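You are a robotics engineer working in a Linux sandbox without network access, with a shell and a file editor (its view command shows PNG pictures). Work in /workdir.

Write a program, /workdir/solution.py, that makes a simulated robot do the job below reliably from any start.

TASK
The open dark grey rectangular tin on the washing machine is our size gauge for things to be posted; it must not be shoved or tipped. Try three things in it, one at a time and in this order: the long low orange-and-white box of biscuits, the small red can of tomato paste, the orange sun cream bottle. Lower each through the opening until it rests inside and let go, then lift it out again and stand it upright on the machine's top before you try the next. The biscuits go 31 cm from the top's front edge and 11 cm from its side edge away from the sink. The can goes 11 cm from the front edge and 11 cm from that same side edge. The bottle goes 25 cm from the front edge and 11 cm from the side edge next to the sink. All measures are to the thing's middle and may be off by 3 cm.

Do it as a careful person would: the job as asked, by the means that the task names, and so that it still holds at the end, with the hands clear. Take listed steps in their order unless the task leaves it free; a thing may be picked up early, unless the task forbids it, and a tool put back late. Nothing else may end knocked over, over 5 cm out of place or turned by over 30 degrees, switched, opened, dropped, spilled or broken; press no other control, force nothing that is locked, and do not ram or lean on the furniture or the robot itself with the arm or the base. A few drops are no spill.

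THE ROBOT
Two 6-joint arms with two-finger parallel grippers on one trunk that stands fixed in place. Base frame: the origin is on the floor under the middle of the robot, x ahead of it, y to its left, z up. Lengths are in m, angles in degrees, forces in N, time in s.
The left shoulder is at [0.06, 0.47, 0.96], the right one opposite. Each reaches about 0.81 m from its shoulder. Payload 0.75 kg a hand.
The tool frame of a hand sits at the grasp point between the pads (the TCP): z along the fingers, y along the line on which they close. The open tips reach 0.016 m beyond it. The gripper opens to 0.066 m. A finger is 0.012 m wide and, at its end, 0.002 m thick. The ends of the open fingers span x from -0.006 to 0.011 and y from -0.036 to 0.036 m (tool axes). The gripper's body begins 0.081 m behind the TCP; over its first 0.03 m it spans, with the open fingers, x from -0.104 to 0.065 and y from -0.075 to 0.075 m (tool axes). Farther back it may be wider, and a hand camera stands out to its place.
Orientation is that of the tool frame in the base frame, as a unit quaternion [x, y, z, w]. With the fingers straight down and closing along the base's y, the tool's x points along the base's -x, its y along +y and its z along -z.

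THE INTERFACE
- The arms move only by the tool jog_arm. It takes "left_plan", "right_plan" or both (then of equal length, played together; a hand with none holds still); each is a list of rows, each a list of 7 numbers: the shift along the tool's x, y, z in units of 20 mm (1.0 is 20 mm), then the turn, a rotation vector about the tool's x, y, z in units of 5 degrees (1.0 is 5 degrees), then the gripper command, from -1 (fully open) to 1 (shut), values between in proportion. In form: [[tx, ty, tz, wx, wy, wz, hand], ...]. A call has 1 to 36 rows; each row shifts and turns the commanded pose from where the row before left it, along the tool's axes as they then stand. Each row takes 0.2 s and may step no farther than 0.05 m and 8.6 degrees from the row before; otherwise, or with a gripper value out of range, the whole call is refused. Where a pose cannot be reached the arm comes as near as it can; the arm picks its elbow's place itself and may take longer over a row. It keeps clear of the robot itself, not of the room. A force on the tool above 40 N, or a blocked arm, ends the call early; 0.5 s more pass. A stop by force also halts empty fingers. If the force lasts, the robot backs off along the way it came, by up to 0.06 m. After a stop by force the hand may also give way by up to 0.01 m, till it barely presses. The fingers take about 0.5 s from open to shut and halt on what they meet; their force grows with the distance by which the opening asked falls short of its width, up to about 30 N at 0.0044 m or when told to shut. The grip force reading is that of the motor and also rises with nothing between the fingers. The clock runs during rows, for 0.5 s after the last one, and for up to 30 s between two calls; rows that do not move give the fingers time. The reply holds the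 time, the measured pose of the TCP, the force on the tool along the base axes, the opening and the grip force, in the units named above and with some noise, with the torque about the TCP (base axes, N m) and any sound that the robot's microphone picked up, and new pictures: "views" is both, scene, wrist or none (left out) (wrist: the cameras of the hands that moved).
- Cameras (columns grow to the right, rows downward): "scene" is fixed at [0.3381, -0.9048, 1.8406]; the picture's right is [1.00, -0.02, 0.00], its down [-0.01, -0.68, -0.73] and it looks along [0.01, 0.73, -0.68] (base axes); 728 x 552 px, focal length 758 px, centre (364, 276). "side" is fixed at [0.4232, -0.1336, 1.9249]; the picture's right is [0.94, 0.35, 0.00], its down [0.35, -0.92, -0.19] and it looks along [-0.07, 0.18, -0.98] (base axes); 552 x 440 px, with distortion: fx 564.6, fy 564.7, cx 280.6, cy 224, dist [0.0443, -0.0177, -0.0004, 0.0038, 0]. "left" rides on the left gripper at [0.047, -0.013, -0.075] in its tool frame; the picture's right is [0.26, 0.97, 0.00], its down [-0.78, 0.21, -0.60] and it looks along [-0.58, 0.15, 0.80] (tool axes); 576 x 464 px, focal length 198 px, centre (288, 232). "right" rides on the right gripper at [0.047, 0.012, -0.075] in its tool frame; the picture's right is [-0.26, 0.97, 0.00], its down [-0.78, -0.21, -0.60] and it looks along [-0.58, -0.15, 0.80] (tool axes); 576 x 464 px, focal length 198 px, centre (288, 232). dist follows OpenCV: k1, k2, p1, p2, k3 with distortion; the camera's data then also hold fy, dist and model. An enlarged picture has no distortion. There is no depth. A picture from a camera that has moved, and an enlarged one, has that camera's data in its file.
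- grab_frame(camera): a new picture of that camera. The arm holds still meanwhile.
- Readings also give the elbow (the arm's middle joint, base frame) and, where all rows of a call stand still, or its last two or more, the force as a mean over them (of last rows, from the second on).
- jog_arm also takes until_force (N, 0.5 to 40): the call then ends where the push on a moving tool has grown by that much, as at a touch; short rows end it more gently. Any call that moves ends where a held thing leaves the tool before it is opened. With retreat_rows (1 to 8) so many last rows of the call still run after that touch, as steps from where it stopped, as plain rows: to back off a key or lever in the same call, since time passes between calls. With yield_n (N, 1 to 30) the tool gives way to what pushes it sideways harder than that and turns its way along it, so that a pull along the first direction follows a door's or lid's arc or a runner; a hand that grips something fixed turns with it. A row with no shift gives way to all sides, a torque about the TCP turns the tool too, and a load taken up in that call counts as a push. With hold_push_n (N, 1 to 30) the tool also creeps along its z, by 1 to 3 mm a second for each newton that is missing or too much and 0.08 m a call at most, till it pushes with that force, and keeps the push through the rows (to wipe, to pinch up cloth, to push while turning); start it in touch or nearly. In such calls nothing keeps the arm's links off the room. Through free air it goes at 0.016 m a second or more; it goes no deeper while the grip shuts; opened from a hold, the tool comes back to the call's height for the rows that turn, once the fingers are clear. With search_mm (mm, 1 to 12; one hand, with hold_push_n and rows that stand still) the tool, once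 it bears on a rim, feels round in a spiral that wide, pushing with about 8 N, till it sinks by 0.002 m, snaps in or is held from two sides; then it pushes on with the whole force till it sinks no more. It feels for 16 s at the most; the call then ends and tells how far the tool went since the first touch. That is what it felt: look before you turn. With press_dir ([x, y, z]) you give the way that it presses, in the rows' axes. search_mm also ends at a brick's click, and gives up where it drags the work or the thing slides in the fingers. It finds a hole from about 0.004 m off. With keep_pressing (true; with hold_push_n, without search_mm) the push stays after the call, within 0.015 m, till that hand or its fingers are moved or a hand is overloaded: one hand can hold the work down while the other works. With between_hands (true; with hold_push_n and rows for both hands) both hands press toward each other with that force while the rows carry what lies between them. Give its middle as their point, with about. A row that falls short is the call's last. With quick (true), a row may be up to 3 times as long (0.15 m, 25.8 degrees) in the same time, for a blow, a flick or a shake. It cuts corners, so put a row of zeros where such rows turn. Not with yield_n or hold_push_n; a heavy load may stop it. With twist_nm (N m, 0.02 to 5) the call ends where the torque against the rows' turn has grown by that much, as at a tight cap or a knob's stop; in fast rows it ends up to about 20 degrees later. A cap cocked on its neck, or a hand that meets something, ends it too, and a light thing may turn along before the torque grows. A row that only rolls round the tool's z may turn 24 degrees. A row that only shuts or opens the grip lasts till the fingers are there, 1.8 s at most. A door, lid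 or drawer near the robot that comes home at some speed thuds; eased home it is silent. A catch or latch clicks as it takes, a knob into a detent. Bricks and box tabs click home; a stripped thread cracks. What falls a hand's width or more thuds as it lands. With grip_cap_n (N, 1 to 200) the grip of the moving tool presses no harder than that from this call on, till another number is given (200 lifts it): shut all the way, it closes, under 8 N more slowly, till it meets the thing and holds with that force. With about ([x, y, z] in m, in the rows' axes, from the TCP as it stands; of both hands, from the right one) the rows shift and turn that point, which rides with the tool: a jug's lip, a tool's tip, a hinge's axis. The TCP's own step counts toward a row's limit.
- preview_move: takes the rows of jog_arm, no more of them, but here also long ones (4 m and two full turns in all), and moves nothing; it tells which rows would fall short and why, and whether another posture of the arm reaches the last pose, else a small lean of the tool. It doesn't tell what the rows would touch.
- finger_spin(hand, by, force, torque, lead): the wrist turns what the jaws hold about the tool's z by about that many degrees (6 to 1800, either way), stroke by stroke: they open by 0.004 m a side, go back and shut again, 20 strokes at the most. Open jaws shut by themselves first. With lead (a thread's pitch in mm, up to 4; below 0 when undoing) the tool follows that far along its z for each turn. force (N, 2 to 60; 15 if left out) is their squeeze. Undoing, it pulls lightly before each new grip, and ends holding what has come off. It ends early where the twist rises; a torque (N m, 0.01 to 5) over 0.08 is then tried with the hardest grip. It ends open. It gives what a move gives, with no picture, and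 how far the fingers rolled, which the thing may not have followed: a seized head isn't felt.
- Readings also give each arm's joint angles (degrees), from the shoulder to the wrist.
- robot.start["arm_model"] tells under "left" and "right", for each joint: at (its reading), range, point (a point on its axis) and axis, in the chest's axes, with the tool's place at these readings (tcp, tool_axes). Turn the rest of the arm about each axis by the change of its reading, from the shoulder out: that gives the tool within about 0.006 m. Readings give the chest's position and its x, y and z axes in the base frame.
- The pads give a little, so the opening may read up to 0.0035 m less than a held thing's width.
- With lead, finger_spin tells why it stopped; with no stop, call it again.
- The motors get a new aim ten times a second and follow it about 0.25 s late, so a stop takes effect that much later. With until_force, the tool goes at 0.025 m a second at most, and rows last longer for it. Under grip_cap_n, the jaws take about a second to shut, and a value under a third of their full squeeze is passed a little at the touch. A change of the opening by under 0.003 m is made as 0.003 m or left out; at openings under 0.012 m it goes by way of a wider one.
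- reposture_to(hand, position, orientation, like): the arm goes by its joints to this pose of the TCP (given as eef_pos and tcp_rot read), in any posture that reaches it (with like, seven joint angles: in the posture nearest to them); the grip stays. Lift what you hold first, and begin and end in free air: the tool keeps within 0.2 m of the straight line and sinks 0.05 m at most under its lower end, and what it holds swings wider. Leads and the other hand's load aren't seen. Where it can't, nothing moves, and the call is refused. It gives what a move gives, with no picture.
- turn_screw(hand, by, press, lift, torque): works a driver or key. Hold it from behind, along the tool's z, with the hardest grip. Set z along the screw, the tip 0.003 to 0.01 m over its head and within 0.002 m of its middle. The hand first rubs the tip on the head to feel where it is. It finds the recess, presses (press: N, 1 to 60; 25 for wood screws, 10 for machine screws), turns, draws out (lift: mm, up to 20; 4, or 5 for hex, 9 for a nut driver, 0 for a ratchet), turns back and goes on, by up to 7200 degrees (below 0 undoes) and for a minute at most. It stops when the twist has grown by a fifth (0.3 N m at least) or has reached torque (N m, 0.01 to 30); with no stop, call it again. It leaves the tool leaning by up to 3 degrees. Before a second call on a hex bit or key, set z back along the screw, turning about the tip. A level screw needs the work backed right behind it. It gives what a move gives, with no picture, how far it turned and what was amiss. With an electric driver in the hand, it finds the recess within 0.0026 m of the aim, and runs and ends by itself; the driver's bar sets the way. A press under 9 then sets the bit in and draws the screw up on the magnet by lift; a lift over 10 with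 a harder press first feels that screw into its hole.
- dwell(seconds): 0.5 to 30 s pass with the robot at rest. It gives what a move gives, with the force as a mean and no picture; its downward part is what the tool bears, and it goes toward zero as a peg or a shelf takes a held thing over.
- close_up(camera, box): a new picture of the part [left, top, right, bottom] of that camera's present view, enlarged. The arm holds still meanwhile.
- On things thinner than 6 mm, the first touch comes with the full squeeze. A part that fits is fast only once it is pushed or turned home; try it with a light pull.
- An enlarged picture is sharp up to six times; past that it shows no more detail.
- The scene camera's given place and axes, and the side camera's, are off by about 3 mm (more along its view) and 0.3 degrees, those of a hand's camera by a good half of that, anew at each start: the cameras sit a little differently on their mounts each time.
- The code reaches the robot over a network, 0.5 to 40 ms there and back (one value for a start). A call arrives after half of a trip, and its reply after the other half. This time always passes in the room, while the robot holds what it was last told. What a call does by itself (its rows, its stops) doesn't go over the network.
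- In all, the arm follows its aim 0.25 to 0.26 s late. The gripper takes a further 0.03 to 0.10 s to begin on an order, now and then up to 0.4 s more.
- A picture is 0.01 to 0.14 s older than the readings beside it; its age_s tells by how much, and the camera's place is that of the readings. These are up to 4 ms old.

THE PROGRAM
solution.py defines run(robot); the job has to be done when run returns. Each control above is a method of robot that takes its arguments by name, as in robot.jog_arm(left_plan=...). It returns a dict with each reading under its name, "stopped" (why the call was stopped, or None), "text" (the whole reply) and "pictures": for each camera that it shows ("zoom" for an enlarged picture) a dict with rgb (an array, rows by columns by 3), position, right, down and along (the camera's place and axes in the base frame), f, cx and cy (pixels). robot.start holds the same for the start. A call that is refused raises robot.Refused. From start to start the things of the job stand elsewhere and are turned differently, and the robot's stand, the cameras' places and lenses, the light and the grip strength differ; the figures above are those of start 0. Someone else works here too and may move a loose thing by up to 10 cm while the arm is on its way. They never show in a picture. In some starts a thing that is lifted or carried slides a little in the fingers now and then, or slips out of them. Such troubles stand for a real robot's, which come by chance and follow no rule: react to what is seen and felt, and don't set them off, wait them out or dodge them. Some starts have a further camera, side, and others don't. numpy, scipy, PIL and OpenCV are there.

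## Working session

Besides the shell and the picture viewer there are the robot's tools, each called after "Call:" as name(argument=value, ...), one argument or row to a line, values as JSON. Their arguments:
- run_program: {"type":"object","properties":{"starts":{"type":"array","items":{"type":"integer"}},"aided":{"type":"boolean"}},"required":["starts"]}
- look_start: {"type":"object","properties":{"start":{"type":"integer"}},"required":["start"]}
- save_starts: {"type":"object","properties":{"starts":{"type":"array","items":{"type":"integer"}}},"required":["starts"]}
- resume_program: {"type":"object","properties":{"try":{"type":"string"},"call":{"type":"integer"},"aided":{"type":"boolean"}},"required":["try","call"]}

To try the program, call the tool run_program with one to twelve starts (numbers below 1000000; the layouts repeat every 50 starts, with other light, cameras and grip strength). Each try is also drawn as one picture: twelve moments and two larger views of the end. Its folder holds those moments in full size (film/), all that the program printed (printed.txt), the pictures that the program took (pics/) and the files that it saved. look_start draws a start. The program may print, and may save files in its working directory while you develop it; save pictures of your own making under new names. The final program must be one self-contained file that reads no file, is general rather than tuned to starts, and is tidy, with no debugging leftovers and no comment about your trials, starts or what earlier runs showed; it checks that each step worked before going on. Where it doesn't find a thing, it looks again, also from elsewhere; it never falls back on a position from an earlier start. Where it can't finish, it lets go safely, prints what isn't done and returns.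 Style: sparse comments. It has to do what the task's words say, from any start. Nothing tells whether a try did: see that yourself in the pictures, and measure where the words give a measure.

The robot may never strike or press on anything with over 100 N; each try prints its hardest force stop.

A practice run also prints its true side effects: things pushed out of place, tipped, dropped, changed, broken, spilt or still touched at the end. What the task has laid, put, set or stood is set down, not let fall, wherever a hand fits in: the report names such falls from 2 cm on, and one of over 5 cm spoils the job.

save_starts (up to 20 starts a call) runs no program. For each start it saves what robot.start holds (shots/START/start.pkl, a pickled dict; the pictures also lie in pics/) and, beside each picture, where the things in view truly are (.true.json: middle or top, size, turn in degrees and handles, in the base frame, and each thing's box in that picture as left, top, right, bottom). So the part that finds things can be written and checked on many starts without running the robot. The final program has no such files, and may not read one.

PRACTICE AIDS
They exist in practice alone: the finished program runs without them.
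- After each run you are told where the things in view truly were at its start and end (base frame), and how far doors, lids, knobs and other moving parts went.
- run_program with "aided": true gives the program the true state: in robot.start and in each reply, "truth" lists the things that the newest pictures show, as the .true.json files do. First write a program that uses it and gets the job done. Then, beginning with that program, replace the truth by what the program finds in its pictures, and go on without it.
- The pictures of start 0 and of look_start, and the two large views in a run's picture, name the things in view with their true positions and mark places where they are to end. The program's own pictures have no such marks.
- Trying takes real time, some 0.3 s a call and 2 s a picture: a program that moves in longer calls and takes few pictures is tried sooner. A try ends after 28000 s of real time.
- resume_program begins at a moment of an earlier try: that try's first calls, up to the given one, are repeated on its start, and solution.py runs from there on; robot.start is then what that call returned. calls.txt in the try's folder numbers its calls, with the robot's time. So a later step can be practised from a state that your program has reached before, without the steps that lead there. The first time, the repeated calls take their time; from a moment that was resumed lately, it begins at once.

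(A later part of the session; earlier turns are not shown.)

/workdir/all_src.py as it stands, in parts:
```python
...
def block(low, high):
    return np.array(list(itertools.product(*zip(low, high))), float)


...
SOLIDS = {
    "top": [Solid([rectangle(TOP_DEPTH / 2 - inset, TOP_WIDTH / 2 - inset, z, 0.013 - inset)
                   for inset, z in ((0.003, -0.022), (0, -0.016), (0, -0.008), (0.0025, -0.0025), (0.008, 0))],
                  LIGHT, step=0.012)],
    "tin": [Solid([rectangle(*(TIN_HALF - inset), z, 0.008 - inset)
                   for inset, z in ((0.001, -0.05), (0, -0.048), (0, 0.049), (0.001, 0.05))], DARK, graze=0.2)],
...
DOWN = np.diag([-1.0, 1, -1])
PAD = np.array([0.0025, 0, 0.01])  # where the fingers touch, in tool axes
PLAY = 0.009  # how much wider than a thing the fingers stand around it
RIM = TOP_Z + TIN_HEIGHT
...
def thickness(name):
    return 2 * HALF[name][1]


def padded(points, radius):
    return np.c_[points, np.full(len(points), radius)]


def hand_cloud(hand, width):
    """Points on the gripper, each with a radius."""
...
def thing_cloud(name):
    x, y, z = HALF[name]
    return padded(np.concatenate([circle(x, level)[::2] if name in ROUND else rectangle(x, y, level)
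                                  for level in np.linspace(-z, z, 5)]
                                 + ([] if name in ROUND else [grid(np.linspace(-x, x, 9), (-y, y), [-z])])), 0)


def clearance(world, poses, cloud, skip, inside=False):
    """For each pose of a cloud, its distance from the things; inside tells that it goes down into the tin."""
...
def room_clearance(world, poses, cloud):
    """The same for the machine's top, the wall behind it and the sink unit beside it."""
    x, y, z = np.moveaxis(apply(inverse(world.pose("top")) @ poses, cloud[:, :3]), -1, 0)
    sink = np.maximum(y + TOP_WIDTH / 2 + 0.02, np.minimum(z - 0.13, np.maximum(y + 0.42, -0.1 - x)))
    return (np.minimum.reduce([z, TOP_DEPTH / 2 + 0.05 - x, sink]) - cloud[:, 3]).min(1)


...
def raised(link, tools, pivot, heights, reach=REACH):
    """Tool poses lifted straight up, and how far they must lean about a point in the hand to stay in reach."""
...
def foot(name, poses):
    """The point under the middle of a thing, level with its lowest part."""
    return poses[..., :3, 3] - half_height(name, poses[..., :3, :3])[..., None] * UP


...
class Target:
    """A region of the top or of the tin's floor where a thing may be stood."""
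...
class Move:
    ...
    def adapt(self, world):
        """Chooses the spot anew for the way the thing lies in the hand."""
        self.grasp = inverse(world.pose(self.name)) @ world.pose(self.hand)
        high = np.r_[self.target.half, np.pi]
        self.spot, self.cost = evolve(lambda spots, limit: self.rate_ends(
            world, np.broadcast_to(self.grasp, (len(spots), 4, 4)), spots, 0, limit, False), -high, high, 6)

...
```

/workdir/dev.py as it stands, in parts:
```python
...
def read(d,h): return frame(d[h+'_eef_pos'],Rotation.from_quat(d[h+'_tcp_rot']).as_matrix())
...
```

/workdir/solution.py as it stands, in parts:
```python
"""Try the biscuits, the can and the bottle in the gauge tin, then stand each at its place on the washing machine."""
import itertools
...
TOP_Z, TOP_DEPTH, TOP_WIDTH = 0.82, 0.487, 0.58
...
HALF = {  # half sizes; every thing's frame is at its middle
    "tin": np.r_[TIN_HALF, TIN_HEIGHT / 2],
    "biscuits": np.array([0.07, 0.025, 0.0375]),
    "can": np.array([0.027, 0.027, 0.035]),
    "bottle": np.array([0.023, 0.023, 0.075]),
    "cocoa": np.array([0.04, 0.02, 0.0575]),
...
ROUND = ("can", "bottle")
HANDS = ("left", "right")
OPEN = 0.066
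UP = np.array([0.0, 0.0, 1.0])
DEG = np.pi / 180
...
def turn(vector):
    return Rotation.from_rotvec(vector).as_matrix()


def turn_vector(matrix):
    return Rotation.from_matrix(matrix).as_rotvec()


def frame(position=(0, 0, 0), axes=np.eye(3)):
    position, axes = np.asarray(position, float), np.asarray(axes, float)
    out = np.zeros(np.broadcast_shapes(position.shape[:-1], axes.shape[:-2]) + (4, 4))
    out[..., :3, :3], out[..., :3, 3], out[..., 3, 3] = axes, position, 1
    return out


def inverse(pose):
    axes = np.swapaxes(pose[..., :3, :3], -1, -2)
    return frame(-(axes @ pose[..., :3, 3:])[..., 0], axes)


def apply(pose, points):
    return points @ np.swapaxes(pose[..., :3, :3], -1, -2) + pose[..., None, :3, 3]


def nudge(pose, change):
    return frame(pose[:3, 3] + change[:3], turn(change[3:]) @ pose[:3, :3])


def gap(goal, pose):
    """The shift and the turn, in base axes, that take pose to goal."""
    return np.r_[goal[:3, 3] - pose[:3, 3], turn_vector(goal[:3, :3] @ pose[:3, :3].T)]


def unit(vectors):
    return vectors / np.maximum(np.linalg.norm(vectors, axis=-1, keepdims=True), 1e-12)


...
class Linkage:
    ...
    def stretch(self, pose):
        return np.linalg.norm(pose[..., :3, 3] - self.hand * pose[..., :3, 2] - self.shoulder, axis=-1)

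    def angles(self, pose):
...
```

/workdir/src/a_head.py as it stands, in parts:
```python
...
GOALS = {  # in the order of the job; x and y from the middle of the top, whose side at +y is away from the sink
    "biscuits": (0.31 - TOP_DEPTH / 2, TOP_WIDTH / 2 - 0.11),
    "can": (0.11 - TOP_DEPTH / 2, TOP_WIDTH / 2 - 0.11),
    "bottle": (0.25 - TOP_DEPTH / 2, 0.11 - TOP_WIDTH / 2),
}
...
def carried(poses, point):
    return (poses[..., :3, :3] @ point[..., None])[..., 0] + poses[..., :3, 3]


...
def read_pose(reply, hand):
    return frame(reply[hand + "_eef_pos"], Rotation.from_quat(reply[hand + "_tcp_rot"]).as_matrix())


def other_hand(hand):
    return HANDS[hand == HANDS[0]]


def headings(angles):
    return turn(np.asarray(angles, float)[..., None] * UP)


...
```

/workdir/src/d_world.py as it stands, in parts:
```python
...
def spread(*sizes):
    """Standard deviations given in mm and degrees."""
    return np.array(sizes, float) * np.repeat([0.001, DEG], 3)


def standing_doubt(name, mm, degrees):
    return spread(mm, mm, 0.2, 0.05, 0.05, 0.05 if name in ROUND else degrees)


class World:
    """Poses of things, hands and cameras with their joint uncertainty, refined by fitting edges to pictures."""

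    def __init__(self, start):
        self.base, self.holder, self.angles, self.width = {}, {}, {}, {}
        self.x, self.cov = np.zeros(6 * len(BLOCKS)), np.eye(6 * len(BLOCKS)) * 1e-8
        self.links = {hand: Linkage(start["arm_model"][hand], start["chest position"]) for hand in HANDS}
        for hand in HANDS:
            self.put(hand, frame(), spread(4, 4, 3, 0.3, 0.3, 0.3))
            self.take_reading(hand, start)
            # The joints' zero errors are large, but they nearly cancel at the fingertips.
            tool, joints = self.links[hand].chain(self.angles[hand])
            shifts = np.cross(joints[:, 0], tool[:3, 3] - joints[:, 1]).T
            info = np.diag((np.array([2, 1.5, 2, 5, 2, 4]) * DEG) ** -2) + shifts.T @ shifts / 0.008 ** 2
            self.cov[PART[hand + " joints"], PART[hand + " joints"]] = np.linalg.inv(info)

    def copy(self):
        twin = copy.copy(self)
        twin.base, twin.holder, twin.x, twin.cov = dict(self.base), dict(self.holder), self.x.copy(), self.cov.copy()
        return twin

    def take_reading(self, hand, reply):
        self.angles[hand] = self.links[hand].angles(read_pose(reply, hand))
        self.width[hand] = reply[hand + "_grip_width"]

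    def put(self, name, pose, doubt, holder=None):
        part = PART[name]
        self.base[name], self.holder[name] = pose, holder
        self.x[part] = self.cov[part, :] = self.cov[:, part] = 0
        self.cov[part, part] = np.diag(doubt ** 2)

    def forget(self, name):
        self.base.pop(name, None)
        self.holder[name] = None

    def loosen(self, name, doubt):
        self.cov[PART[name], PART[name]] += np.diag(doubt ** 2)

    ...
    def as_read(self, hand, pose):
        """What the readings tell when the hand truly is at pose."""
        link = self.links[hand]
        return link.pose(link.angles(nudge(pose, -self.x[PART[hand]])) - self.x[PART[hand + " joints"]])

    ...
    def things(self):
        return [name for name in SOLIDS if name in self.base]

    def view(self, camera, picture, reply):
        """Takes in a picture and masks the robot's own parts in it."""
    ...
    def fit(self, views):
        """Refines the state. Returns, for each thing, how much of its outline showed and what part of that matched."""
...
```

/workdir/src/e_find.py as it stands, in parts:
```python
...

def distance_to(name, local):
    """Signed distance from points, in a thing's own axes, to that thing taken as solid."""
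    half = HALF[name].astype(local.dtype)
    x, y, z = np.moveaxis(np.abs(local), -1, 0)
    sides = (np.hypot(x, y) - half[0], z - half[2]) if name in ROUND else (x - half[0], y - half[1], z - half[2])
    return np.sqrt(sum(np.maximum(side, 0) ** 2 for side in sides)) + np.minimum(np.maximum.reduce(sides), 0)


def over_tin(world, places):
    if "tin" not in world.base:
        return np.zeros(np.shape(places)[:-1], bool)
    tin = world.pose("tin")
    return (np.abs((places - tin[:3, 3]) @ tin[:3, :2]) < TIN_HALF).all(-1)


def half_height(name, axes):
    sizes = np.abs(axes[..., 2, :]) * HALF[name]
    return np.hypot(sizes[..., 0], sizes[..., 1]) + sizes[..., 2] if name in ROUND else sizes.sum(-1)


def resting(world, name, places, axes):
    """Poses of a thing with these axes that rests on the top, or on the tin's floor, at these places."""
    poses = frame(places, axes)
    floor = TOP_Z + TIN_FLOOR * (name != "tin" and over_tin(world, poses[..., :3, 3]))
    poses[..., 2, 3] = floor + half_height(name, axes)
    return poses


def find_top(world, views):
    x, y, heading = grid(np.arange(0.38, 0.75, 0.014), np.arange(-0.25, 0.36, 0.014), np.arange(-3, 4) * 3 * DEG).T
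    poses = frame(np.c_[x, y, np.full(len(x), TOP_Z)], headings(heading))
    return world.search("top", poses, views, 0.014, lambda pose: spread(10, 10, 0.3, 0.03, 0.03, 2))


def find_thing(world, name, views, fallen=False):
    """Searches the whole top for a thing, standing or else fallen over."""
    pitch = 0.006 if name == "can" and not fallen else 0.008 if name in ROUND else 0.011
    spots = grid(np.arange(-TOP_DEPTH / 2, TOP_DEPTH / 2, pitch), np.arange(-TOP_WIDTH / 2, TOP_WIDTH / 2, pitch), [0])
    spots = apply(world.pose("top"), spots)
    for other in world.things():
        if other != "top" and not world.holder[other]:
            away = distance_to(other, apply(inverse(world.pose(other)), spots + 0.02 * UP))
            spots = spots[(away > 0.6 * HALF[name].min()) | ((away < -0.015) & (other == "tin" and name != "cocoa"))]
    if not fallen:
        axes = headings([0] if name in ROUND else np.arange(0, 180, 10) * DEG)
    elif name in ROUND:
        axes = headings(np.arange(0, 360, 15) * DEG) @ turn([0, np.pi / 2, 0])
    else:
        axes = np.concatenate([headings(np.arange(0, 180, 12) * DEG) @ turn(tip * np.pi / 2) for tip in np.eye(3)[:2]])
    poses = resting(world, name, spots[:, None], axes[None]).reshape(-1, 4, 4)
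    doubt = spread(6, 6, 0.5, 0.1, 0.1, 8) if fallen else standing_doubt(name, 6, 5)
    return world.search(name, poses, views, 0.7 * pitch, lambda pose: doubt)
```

```bash
cd /workdir; cat > src/g_arm.py <<'E'
# ---------------------------------------------------------------- arm control

LONGEST = 0.603  # the farthest that the wrist is ever sent
SAG = 0.025  # how far a rising arm may stay below its aim


class Setback(Exception):
    """A step didn't work out; the job goes on from what is then seen."""


class Arm:
    def __init__(self, robot, world, hand):
        self.robot, self.world, self.hand, self.link = robot, world, hand, world.links[hand]
        self.aim = self.reading = read_pose(robot.start, hand)
        self.grip, self.squeeze, self.holding = -1.0, 200, None
        bearing = 75 * DEG * (-1 if hand == "left" else 1)
        self.rest = frame(self.link.shoulder + headings(bearing) @ (0.25, 0, 0.19), headings(bearing) @ DOWN)

    def note(self, reply):
        self.reading = read_pose(reply, self.hand)
        self.world.take_reading(self.hand, reply)

    def pose(self):
        return self.world.pose(self.hand)

    def play(self, aims):
        """Sends the arm through poses given as it reads them. Tells whether it ran to the end."""
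        rows = []
        for aim in aims:
            change = gap(aim, self.aim)
            count = 1 + int(max(np.linalg.norm(change[:3]) / 0.025, np.linalg.norm(change[3:]) / (7 * DEG)))
            for _ in range(count):
                before, self.aim = self.aim, nudge(self.aim, change / count)
                step = inverse(before) @ self.aim
                rows.append(np.r_[step[:3, 3] / 0.02, turn_vector(step[:3, :3]) / (5 * DEG), self.grip].tolist())
        whole = True
        for first in range(0, len(rows), 36):
            reply = self.robot.jog_arm(**{self.hand + "_plan": rows[first:first + 36]}, grip_cap_n=self.squeeze)
            self.note(reply)
            if reply["stopped"]:
                whole = False
                break
        if not whole or (np.abs(gap(self.aim, self.reading)) > spread(25, 25, 50, 9, 9, 9)).any():
            self.aim, whole = self.reading, False
        self.check_hold()
        return whole

    def check_hold(self):
        if self.holding and self.world.width[self.hand] < thickness(self.holding) - 0.012:
            name, self.holding = self.holding, None
            self.world.forget(name)
            raise Setback(f"the {name} slipped out of the fingers")

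    def open_to(self, width):
        self.holding, self.grip = None, float(np.clip(1 - 2 * width / OPEN, -1, 1))
        self.play([self.aim] * 3)

    def shut(self, squeeze):
        self.grip, self.squeeze = 1.0, squeeze
        self.play([self.aim] * 7)

    def cloud(self):
        points = [hand_cloud(self.hand, self.world.width[self.hand])]
        if self.holding:
            in_hand = inverse(self.pose()) @ self.world.pose(self.holding)
            points.append(padded(apply(in_hand, thing_cloud(self.holding)[:, :3]), 0))
        return np.concatenate(points)

    def pivot(self):
        if not self.holding:
            return PAD
        return carried(inverse(self.pose()) @ self.world.pose(self.holding), -HALF[self.holding] * UP)

    def route(self, goal, hover):
        """Poses that lead up, across and to at least hover above goal, at the lowest level that is clear."""
        world, pivot, cloud, best = self.world, self.pivot(), self.cloud(), (-np.inf, None)
        start, end = carried(self.pose(), pivot)[2], carried(goal, pivot)[2]
        all_known = len(world.things()) == len(SOLIDS)
        for level in np.arange(0.88 if all_known else 1.02, 1.11, 0.015):
            rise = raised(self.link, self.pose(), pivot, np.linspace(0, max(level - start, 0), 4))[0]
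            a, b = self.link.angles(np.array([rise[-1], raised(self.link, goal, pivot, max(level - end, hover))[0]]))
            count = 2 + int(np.abs((b - a) * (2, 2, 1, 1, 1, 0.7)).max() / (5 * DEG))
            across = np.array([self.link.pose(angles) for angles in np.linspace(a, b, count)])
            if "top" not in world.base:
                return [*rise[1:], *across[1:]]
            low = frame(-SAG * UP) @ across
            room = min(clearance(world, low, cloud, self.holding).min(), room_clearance(world, low, cloud).min())
            if room > best[0] + 0.002:
                best = room, [*(rise[1:] if level > start else ()), *across[1:]]
            if room > 0.018:
                break
        return best[1]

    def travel(self, goal, hover=0.0):
        for _ in range(3):
            path = np.array([self.world.as_read(self.hand, pose) for pose in self.route(goal, hover)])
            if self.play(raised(self.link, path, self.pivot(), 0, LONGEST)[0]):
                return
        raise Setback(f"the {self.hand} arm was stopped on its way")

    def park(self):
        if np.linalg.norm(gap(self.rest, self.pose())[:3]) > 0.06:
            self.travel(self.rest)

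    def height(self, goal):
        return carried(self.pose(), self.pivot())[2] - carried(goal, self.pivot())[2]

    def creep(self, goal, height, touch=False):
        """Follows the line over goal to a height in shrinking steps, steering by the readings."""
        pivot, now = self.pivot(), self.height(goal)
        way, step, idle, extra = np.sign(height - now), 0.0, 0.0, 0

        def wanted(level):
            return self.world.as_read(self.hand, raised(self.link, goal, pivot, level)[0])

        for _ in range(30):
            error, left = gap(wanted(now), self.reading), (height - now) * way
            aside = max(np.linalg.norm(error[:2]), 0.06 * np.linalg.norm(error[3:]))
            if left > 0.001:
                step = left + 0.003 if way > 0 else max(left / 2.2, 0.002, min(2 * idle, left + 0.002))
                step = min(step, 0.025, 0.004 if aside > 0.005 and not idle else 1)
            elif aside < 0.002 or extra == 3 or way > 0 or touch:
                return
            else:
                step, extra = 0.0, extra + 1
            change = gap(wanted(now + way * step), wanted(now)) + error * (0.8, 0.8, 0.8, 0.5, 0.5, 0.5)
            self.play([raised(self.link, nudge(self.aim, change), pivot, 0, LONGEST)[0]])
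            before, now = now, self.height(goal)
            idle = idle + step if (now - before) * way < 0.25 * step else 0.0
            pressed = self.reading[2, 3] - self.aim[2, 3] > 0.015
            if touch and now < 0.007 and (pressed or idle > 0.009):
                return
            if way < 0 and pressed:
                self.play([nudge(self.aim, np.r_[0.02 * UP, 0, 0, 0])])
                raise Setback(f"the {self.hand} hand met something {now - height:.3f} m early")
        raise Setback(f"the {self.hand} arm doesn't follow")


E
cat > src/h_job.py <<'E'
# ---------------------------------------------------------------- the job

SQUEEZE = {"biscuits": 16, "can": 200, "bottle": 200}
BODY_TOP = {"biscuits": 0.0375, "can": 0.035, "bottle": 0.036}  # above the middle


class Job:
    def __init__(self, robot):
        self.robot, self.world = robot, World(robot.start)
        self.arms = {hand: Arm(robot, self.world, hand) for hand in HANDS}
        self.fixed = [camera for camera in ("scene", "side") if camera in robot.start["pictures"]]
        self.seen_at = {hand: self.world.pose(hand) for hand in HANDS}
        self.tried = set()

    # ------------------------------------------------------------ looking

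    def window(self, camera):
        """The part of a fixed camera's picture that shows the top and what stands on it."""
        picture = self.robot.start["pictures"][camera]
        corners = apply(self.world.pose("top"), block((-TOP_DEPTH / 2 - 0.03, -TOP_WIDTH / 2 - 0.03, -0.02),
                                                      (TOP_DEPTH / 2 + 0.03, TOP_WIDTH / 2 + 0.03, 0.12)))
        local = (corners - picture["position"]) @ np.column_stack([picture[key] for key in ("right", "down", "along")])
        uv = picture["f"] * local[:, :2] / local[:, 2:] + (picture["cx"], picture["cy"])
        size = picture["rgb"].shape[1::-1]
        return np.clip([uv.min(0), uv.max(0)], 0, size).astype(int).ravel().tolist()

    def views(self, hand):
        reply, pictures = self.robot.dwell(seconds=0.5), {}
        for arm in self.arms.values():
            arm.note(reply)
            arm.check_hold()
        for camera in self.fixed + [hand] * bool(hand):
            if camera in self.fixed and "top" in self.world.base:
                pictures[camera] = self.robot.close_up(camera=camera, box=self.window(camera))["pictures"]["zoom"]
            else:
                pictures[camera] = self.robot.grab_frame(camera=camera)["pictures"][camera]
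        return [self.world.view(camera, picture, reply) for camera, picture in pictures.items()]

    def look(self, hand=None):
        """Brings the world up to date from the fixed cameras and one hand's camera."""
        world, views = self.world, self.views(hand)
        for side in HANDS:
            moved = min(np.linalg.norm(gap(world.pose(side), self.seen_at[side]) * (1, 1, 1, 0.2, 0.2, 0.2)), 0.3)
            world.loosen(side, spread(1.5, 1.5, 1.5, 0.4, 0.4, 0.4) * np.sqrt(moved / 0.15))
            self.seen_at[side] = world.pose(side)
        for name in world.things():
            if name != "top":
                world.loosen(name, spread(1.5, 1.5, 1.5, 2, 2, 2) if world.holder[name] else standing_doubt(name, 1, 0.7))
        return update(world, views)

    def survey(self, names, thorough=False):
        """Looks with the arms out of the way, then with the hands' cameras from more and more places."""
        for arm in self.arms.values():
            arm.park()
        self.look()
        spots = itertools.product(((0.03, 0.13), (0.12, 0.2), (0.14, 0.02)), HANDS)
        for count, ((x, y), hand) in enumerate(spots):
            if all(name in self.world.base for name in names) and count >= 2 * thorough:
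                return
            top = self.world.base.get("top", frame((0.52, 0.05, TOP_Z)))
            place = carried(top, np.array([x - TOP_DEPTH / 2, y if hand == "left" else -y, 0.28]))
            self.arms[other_hand(hand)].park()
            self.arms[hand].travel(frame(place, DOWN))
            self.look(hand)
        missing = [name for name in names if name not in self.world.base]
        if missing:
            raise Setback("not found: " + ", ".join(missing))

    def layout(self):
        back = inverse(self.world.pose("top"))
        return {name: back @ self.world.pose(name) for name in self.world.things() if not self.world.holder[name]}

    def changed(self, layout):
        now = self.layout()
        return now.keys() != layout.keys() or any(
            (np.abs(gap(now[name], layout[name])) > spread(12, 12, 12, 9, 9, 9)).any() for name in now)

    # ------------------------------------------------------------ handling

    def take(self, move):
        world, arm, name, layout = self.world, self.arms[move.hand], move.name, self.layout()

        def grasp():
            return world.pose(name) @ move.grasp

        def check():
            self.look(move.hand)
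            if self.changed(layout):
                raise Setback("things stand otherwise than planned for")

        level = carried(move.grasp, PAD)[2]
        self.arms[other_hand(move.hand)].park()
        arm.open_to(OPEN)
        arm.travel(grasp(), HALF[name][2] - level + 0.05)
        check()
        arm.creep(grasp(), HALF[name][2] - level + 0.018)
        check()
        arm.creep(grasp(), BODY_TOP[name] - level)
        if over_tin(world, world.pose(name)[:3, 3]):
            arm.open_to(thickness(name) + PLAY)
        check()
        arm.creep(grasp(), 0)
        arm.shut(SQUEEZE[name])
        if abs(world.width[move.hand] - thickness(name) + 0.002) > 0.006:
            raise Setback(f"the fingers didn't close on the {name}")
        world.attach(name, move.hand)
        arm.holding = name

    def rim_height(self, arm, goal):
        """How far above goal the held thing is just clear of the tin's rim."""
        heights = np.arange(0.09, 0.16, 0.002)
        poses = raised(arm.link, goal, arm.pivot(), heights)[0] @ inverse(arm.pose()) @ self.world.pose(arm.holding)
        return heights[np.abs(foot(arm.holding, poses)[:, 2] - RIM - 0.011).argmin()]

    def lift(self, arm):
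        start, inside = arm.pose(), over_tin(self.world, self.world.pose(arm.holding)[:3, 3])
        arm.creep(start, 0.025)
        self.look(arm.hand)
        if inside:
            arm.creep(start, self.rim_height(arm, start))
            self.look(arm.hand)

    def set_down(self, move):
        world, arm, name, inside = self.world, self.arms[move.hand], move.name, move.target.kind == "tin"

        def goal():
            return move.place(world) @ inverse(world.pose(name)) @ arm.pose()

        def as_planned():
            self.look(move.hand)
            slid = np.abs(gap(inverse(world.pose(name)) @ arm.pose(), move.grasp)) > spread(15, 15, 15, 7, 7, 7)
            return not slid.any() and not self.changed(layout)

        for _ in range(4):
            layout = self.layout()
            move.adapt(world)
            entry = self.rim_height(arm, goal()) if inside else 0.025
            arm.travel(goal(), entry + SAG)
            if not as_planned():
                continue
            for height in (entry, 0.06, 0.022) if inside else (entry,):
                arm.creep(goal(), height)
                if not as_planned():
                    arm.creep(arm.pose(), max(entry - arm.height(goal()), 0))
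                    break
            else:
                break
        else:
            raise Setback(f"no steady way down for the {name}")
        for _ in range(2):
            arm.creep(goal(), -0.003, touch=True)
            self.look(move.hand)
            if arm.height(goal()) < 0.005:
                return
        raise Setback(f"the {name} doesn't come to rest")

    def let_go(self, arm):
        name = arm.holding
        press = arm.reading[2, 3] - arm.aim[2, 3]
        arm.aim = nudge(arm.aim, np.r_[max(press - 0.004, 0) * UP, 0, 0, 0])
        arm.play([arm.aim])
        self.world.detach(name)
        arm.open_to(thickness(name) + PLAY if over_tin(self.world, self.world.pose(name)[:3, 3]) else OPEN)
        self.withdraw(arm)

    def withdraw(self, arm):
        """Lifts the hand straight up till the fingers are above what stands near them."""
        world, tips = self.world, carried(arm.pose(), PAD)
        tops = [world.pose(name)[2, 3] + half_height(name, world.pose(name)[:3, :3]) for name in world.things()
                if name != "top" and distance_to(name, carried(inverse(world.pose(name)), tips)) < 0.05]
        rise = max(tops, default=0) + 0.02 - tips[2]
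        if rise > 0:
            arm.creep(arm.pose(), rise)

    def misplacement(self, name):
        return np.linalg.norm(self.layout()[name][:2, 3] - GOALS[name])

    def done(self, name):
        return (name in self.tried and name in self.layout() and self.misplacement(name) < 0.024
                and self.world.pose(name)[2, 2] > 0.9 and not over_tin(self.world, self.world.pose(name)[:3, 3]))

    def gauge(self, name):
        world, detour_cost = self.world, 3
        for _ in range(12):
            try:
                if not all(needed in world.base for needed in ("top", "tin", name)):
                    self.survey(("top", "tin", name))
                if self.done(name):
                    return True
                move = plan_move(world, Target("goal" if name in self.tried else "tin", name), detour_cost)
                arm = self.arms[move.hand]
                self.take(move)
                self.lift(arm)
                self.set_down(move)
                self.let_go(arm)
                self.look(move.hand)
                if move.target.kind == "tin" and name in world.base and over_tin(world, world.pose(name)[:3, 3]):
                    self.tried.add(name)
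                detour_cost = 25 if move.target.kind == "halfway" else 3
            except Setback as setback:
                print(f"Setback with the {name}: {setback}")
                self.recover()
        return False

    def recover(self):
        for arm in self.arms.values():
            if arm.holding:
                raise RuntimeError("holding")
            if arm.grip > 0:
                arm.open_to(0.058)
            self.withdraw(arm)


def run(robot):
    job = Job(robot)
    job.survey(tuple(SOLIDS), thorough=True)
    for name in GOALS:
        if not job.gauge(name):
            break
    for arm in job.arms.values():
        arm.park()
    job.look()
    print("Done:", [name for name in GOALS if job.done(name)])
E
python3 - <<'E'
s=open('/workdir/src/d_world.py').read()
s=s.replace('''    def take_reading(''','''    def adopt(self, twin):
        self.base, self.holder, self.x, self.cov = twin.base, twin.holder, twin.x, twin.cov

    def take_reading(''')
s=s.replace('''    def loosen(''','''    def attach(self, name, hand):
        """Takes a thing as held from now on; the closing fingers have drawn it to their middle."""
        local = inverse(self.pose(hand)) @ self.pose(name)
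        local[1, 3] -= (local[:3, 3] + local[:3, 2] * (local[:3, 2] @ (PAD - local[:3, 3])))[1]
        self.put(name, local, spread(2.5, 1.5, 2.5, 3, 3, 3), hand)

    def detach(self, name):
        pose = self.pose(name)
        tilt = np.cross(pose[:3, 2], UP)
        if pose[2, 2] < 0.7:
            tilt = np.cross(UP, unit(pose[:3, 2] * (1, 1, 0))) * pose[2, 2]
        axes = turn(unit(tilt) * np.arcsin(np.linalg.norm(tilt))) @ pose[:3, :3]
        self.put(name, resting(self, name, pose[:3, 3], axes), standing_doubt(name, 3, 3))

    def loosen(''')
open('/workdir/src/d_world.py','w').write(s)
s=open('/workdir/src/e_find.py').read()
s=s.replace('''def find_thing(world, name, views, fallen=False):
    """Searches the whole top for a thing, standing or else fallen over."""''','''def find_thing(world, name, views, fallen=False, near=None):
    """Searches the top, or the part of it near a place, for a thing that stands or has fallen over."""''')
s=s.replace('''    for other in world.things():
        if other != "top" and not''','''    if near is not None:
        spots = spots[np.linalg.norm((spots - near)[:, :2], axis=1) < 0.125]
    for other in world.things():
        if other != "top" and not''')
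s+='''def evidence(support):
    return support[0] * (support[1] - 0.4)


def update(world, views):
    """Fits the world to new pictures, and searches for what has moved or is missing."""
    if "top" not in world.base:
        found, (shown, matched) = find_top(world, views)
        if shown < 4 or matched < 0.62:
            return {}
        world.adopt(found)
    before = world.copy()
    support = world.fit(views)
    for name in HALF:
        shown, matched = support.get(name, (0, 0))
        known = name in world.base
        if known and (shown < 2.5 or matched > GOOD_MATCH[name]):
            continue
        trial = before.copy()
        if known and world.holder[name]:
            trial.loosen(name, spread(10, 2, 10, 5, 15, 5))
            better = trial.fit(views).get(name, (0, 0))
        else:
            trial.forget(name)
            rest = trial.copy()
            rest.fit(views)
            found, better = find_thing(rest, name, views, near=world.pose(name)[:3, 3] if known else None)
            if name in found.base:
                trial.put(name, found.pose(name), standing_doubt(name, 3, 3))
        if better[0] > 2.5 and better[1] > 0.5 and evidence(better) > 1.2 * evidence((shown, matched)) + 0.2:
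            before.base, before.holder = trial.base, trial.holder
            if known and world.holder[name]:
                before.loosen(name, spread(10, 2, 10, 5, 15, 5))
            else:
                before.adopt(trial)
        elif known and matched < 0.3 and not world.holder[name]:
            before.forget(name)
        else:
            continue
        world.adopt(before.copy())
        support = world.fit(views)
    return support


'''
s=s.replace('''def distance_to(name, local):''','''GOOD_MATCH = {"tin": 0.7, "biscuits": 0.7, "can": 0.5, "bottle": 0.6, "cocoa": 0.45}


def distance_to(name, local):''',1)
open('/workdir/src/e_find.py','w').write(s)
E
cat > tail.py <<'E'


# ================= DEV TAIL
import pickle, time, traceback
np.set_printoptions(precision=1, suppress=True, linewidth=200)
NAMES={'box of biscuits':'biscuits','tin':'can','sun cream bottle':'bottle','biscuit tin':'tin','box of cocoa':'cocoa'}
U=np.array([1e3]*3+[1/DEG]*3)
LOG=open('log.txt','w'); TRUE={}; CLOCK=[0]; LOOKS=[]; CALLS=[0]
def log(*a): print(*a,file=LOG,flush=True)
class Spy:
    def __init__(s,r): s.r=r; s.start=r.start; s.Refused=r.Refused; s.pics={}; s.take(r.start)
    def take(s,r):
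        if 'time_s' in r: CLOCK[0]=r['time_s']
        T=r.get('truth') or []
        for t in (T.get('things',[]) if isinstance(T,dict) else T):
            if t['name'] in NAMES: TRUE[NAMES[t['name']]]=t
    def __getattr__(s,n):
        def f(**k):
            r=getattr(s.r,n)(**k); s.take(r); CALLS[0]+=1
            if n=='dwell': s.reply={a:b for a,b in r.items() if a!='pictures'}; s.pics={}
            if n in('close_up','grab_frame'):
                p=dict(list(r['pictures'].values())[0]); p['rgb']=cv2.imencode('.png',p['rgb'])[1]; s.pics[k['camera']]=p
            if n=='jog_arm':
                odd=[l for l in r['text'].split('\n') if not l.startswith(('time_s','left_','right_','chest'))]
                if r['stopped'] or odd: log('   !! call',CALLS[0],r['stopped'],odd); print('!!',CLOCK[0],r['stopped'],str(odd)[:200])
                s.last=r
            return r
        return f
_play=Arm.play
def play(s,aims):
    try: return _play(s,aims)
    finally:
        r=s.robot.last
        log('    c%d t%.1f %s n%d tcp'%(CALLS[0],CLOCK[0],s.hand[0],len(aims)),s.pose()[:3,3]*1e3,'lag',gap(s.reading,s.aim)*U,'str %.3f w %.1f gf %.0f'%(s.link.stretch(s.aim),s.world.width[s.hand]*1e3,r[s.hand+'_grip_force']),'F',r[s.hand+'_wrist_force'])
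Arm.play=play
_creep=Arm.creep
def creep(s,goal,height,touch=False):
    log('  creep from %.1f to %.1f'%(s.height(goal)*1e3,height*1e3)); n=CALLS[0]
    _creep(s,goal,height,touch); h=s.height(goal)
    log('  crept to %.1f (%.1f) in %d, off'%(h*1e3,height*1e3,CALLS[0]-n),gap(s.pose(),raised(s.link,goal,s.pivot(),h)[0])*U)
Arm.creep=creep
_update=update
def update(w,views):
    t=time.process_time(); prior=w.copy(); prior.angles=dict(w.angles); prior.width=dict(w.width); old={n:w.pose(n) for n in w.things()+list(HANDS)}
    sup=_update(w,views)
    state={k:v for k,v in prior.__dict__.items() if k not in('links','last')}
    LOOKS.append(dict(state=state,reply=SPY.reply,pics=SPY.pics,true=dict(TRUE),t=CLOCK[0],call=CALLS[0]))
    out=''
    for n in w.things():
        s=sup.get(n,(0,0)); out+=' | %s%s %.0f/%.2f'%(n[:3],'*'*bool(w.holder[n]),*s)
        if n in TRUE:
            t_=TRUE[n];P=w.pose(n);e=(P[:3,3]-t_['centre'])*1e3;out+=' e(%.0f %.0f %.0f'%tuple(e)
            if n not in ROUND: out+=' %.1fd'%((np.arctan2(P[1,0],P[0,0])/DEG-t_['yaw']+90)%180-90)
            if w.holder[n]: out+=' tilt %.0f/%.0f'%(np.arccos(min(P[2,2],1))/DEG,t_.get('tilt',0))
            out+=')'
    h=views[-1].camera
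    log('LOOK %d c%d t%.1f cpu %.1f'%(len(LOOKS)-1,CALLS[0],CLOCK[0],time.process_time()-t),h,gap(w.pose(h),old[h])*U if h in HANDS else '',out)
    if 'tin' in TRUE: log('     true tin',TRUE['tin']['centre'],TRUE['tin']['yaw'])
    return sup
_plan=plan_move
def plan_move(w,target,dc):
    m=_plan(w,target,dc);b=m.best
    s='PLAN c%d t%.0f %s %s %s cost %.1f roll %.0f pitch %.0f depth %.0f'%(CALLS[0],CLOCK[0],m.name,m.target.kind,m.hand,m.cost,*b[4:6]/DEG,(HALF[m.name][2]-b[7])*1e3)
    log(s); return m
_run=run
def run(robot):
    global SPY
    SPY=Spy(robot)
    try: _run(SPY)
    except Exception: print(traceback.format_exc()[-900:]); log(traceback.format_exc())
    finally:
        st={k:v for k,v in robot.start.items() if k!='pictures'}
        pickle.dump((st,LOOKS),open('looks.pkl','wb'))
E
cat > mk.sh <<'E'
#!/bin/bash
cd /workdir; cat src/*.py tail.py > solution.py; python3 -m py_compile solution.py && echo ok
E
chmod +x mk.sh; ./mk.sh
```

```text
ok
```

Call:
run_program(
  starts=[0],
  aided=true,
)

```text
start 0: the program ran to its end; ended at 938 s after 691 calls; force stops 0; side effects: none; picture: runs/007_start0/film.png
truly, at the start (base frame, m): box of biscuits middle [0.48, 0.264, 0.857], turned -90.0 degrees; dark box top [0.355, 0.076, 0.824], turned 178.0 degrees; washer top top [0.504, 0.074, 0.82], turned 180.0 degrees; tin middle [0.505, -0.171, 0.855], turned 127.0 degrees; sun cream bottle middle [0.406, -0.148, 0.895], turned -48.0 degrees; biscuit tin middle [0.355, 0.076, 0.87], turned 178.0 degrees; washing machine soap drawer middle [0.323, 0.252, 0.714], slid to 0.0 (shut 0.0, open 0.15); washing machine no-spin key middle [0.258, -0.094, 0.695], slid to -0.0 (shut 0.0, open 0.003); washing machine start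 key middle [0.258, -0.13, 0.695], slid to -0.0 (shut 0.0, open 0.003); washing machine cold wash key middle [0.258, -0.058, 0.695], slid to -0.0 (shut 0.0, open 0.003); washing machine programme dial middle [0.248, 0.059, 0.724], turned to 0.0 degrees (shut 0.0, open 315.0); washing machine power key middle [0.258, -0.166, 0.695], slid to -0.0 (shut 0.0, open 0.003); box of cocoa middle [0.68, 0.07, 0.877], turned 180.0 degrees; drinking water tap lever middle [0.535, -0.42, 0.926], turned to 0.0 degrees (shut 0.0, open 80.0)
truly, at the end (base frame, m): box of biscuits middle [0.574, 0.25, 0.857], turned 11.0 degrees; dark box top [0.355, 0.077, 0.824], turned 178.0 degrees; washer top top [0.504, 0.074, 0.82], turned 180.0 degrees; tin middle [0.351, 0.069, 0.859], turned -93.0 degrees; sun cream bottle middle [0.406, -0.148, 0.895], turned -48.0 degrees; biscuit tin middle [0.355, 0.077, 0.87], turned 178.0 degrees
truly, parts that move: washing machine soap drawer slides from 0 (shut) to 150 (open) mm: 0 at the start, 0 to 0 on the way, 0 at the end; washing machine no-spin key slides from 0 (shut) to 3 (open) mm: -0 at the start, -0 to -0 on the way, -0 at the end; washing machine start key slides from 0 (shut) to 3 (open) mm: -0 at the start, -0 to -0 on the way, -0 at the end; washing machine cold wash key slides from 0 (shut) to 3 (open) mm: -0 at the start, -0 to -0 on the way, -0 at the end; washing machine programme dial turns from 0 (shut) to 315 (open) degrees: 0 at the start, 0 to 0 on the way, 0 at the end; washing machine power key slides from 0 (shut) to 3 (open) mm: -0 at the start, -0 to -0 on the way, -0 at the end; drinking water tap lever turns from 0 (shut) to 80 (open) degrees: 0 at the start, 0 to 0 on the way, 0 at the end; washer water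 valve turns from 0 (shut) to 90 (open) degrees: 90 at the start, 90 to 90 on the way, 90 at the end
oints allow a turn about the tool's z of: [170.0, -170.0]"]
!! 781.2 None ["left joints allow a turn about the tool's z of: [210.0, -130.0]"]
!! 787.7 None ["left joints allow a turn about the tool's z of: [170.0, -170.0]"]
!! 792.9 None ["right joints allow a turn about the tool's z of: [110.0, -230.0]"]
Setback with the can: not found: can
!! 800.6 None ["right joints allow a turn about the tool's z of: [170.0, -170.0]"]
!! 805.5 None ["left joints allow a turn about the tool's z of: [210.0, -130.0]"]
!! 810.7 None ["left joints allow a turn about the tool's z of: [170.0, -170.0]"]
!! 815.5 None ["right joints allow a turn about the tool's z of: [110.0, -230.0]"]
!! 822.3 None ["right joints allow a turn about the tool's z of: [170.0, -170.0]"]
!! 826.6 None ["left joints allow a turn about the tool's z of: [190.0, -150.0]"]
!! 833.2 None ["left joints allow a turn about the tool's z of: [170.0, -170.0]"]
!! 837.6 None ["right joints allow a turn about the tool's z of: [120.0, -220.0]"]
!! 844.1 None ["right joints allow a turn about the tool's z of: [170.0, -170.0]"]
!! 848.9 None ["left joints allow a turn about the tool's z of: [210.0, -130.0]"]
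!! 855.8 None ["left joints allow a turn about the tool's z of: [170.0, -170.0]"]
!! 860.9 None ["right joints allow a turn about the tool's z of: [110.0, -230.0]"]
Setback with the can: not found: can
!! 868.6 None ["right joints allow a turn about the tool's z of: [170.0, -170.0]"]
!! 873.7 None ["left joints allow a turn about the tool's z of: [210.0, -130.0]"]
!! 878.8 None ["left joints allow a turn about the tool's z of: [170.0, -170.0]"]
!! 883.7 None ["right joints allow a turn about the tool's z of: [110.0, -230.0]"]
!! 890.6 None ["right joints allow a turn about the tool's z of: [170.0, -170.0]"]
!! 895.1 None ["left joints allow a turn about the tool's z of: [190.0, -150.0]"]
!! 901.7 None ["left joints allow a turn about the tool's z of: [170.0, -170.0]"]
!! 906.1 None ["right joints allow a turn about the tool's z of: [120.0, -220.0]"]
!! 912.7 None ["right joints allow a turn about the tool's z of: [170.0, -170.0]"]
!! 917.5 None ["left joints allow a turn about the tool's z of: [210.0, -130.0]"]
!! 924.4 None ["left joints allow a turn about the tool's z of: [170.0, -170.0]"]
!! 929.5 None ["right joints allow a turn about the tool's z of: [110.0, -230.0]"]
Setback with the can: not found: can
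!! 937.1 None ["right joints allow a turn about the tool's z of: [170.0, -170.0]"]
Done: ['biscuits']
```

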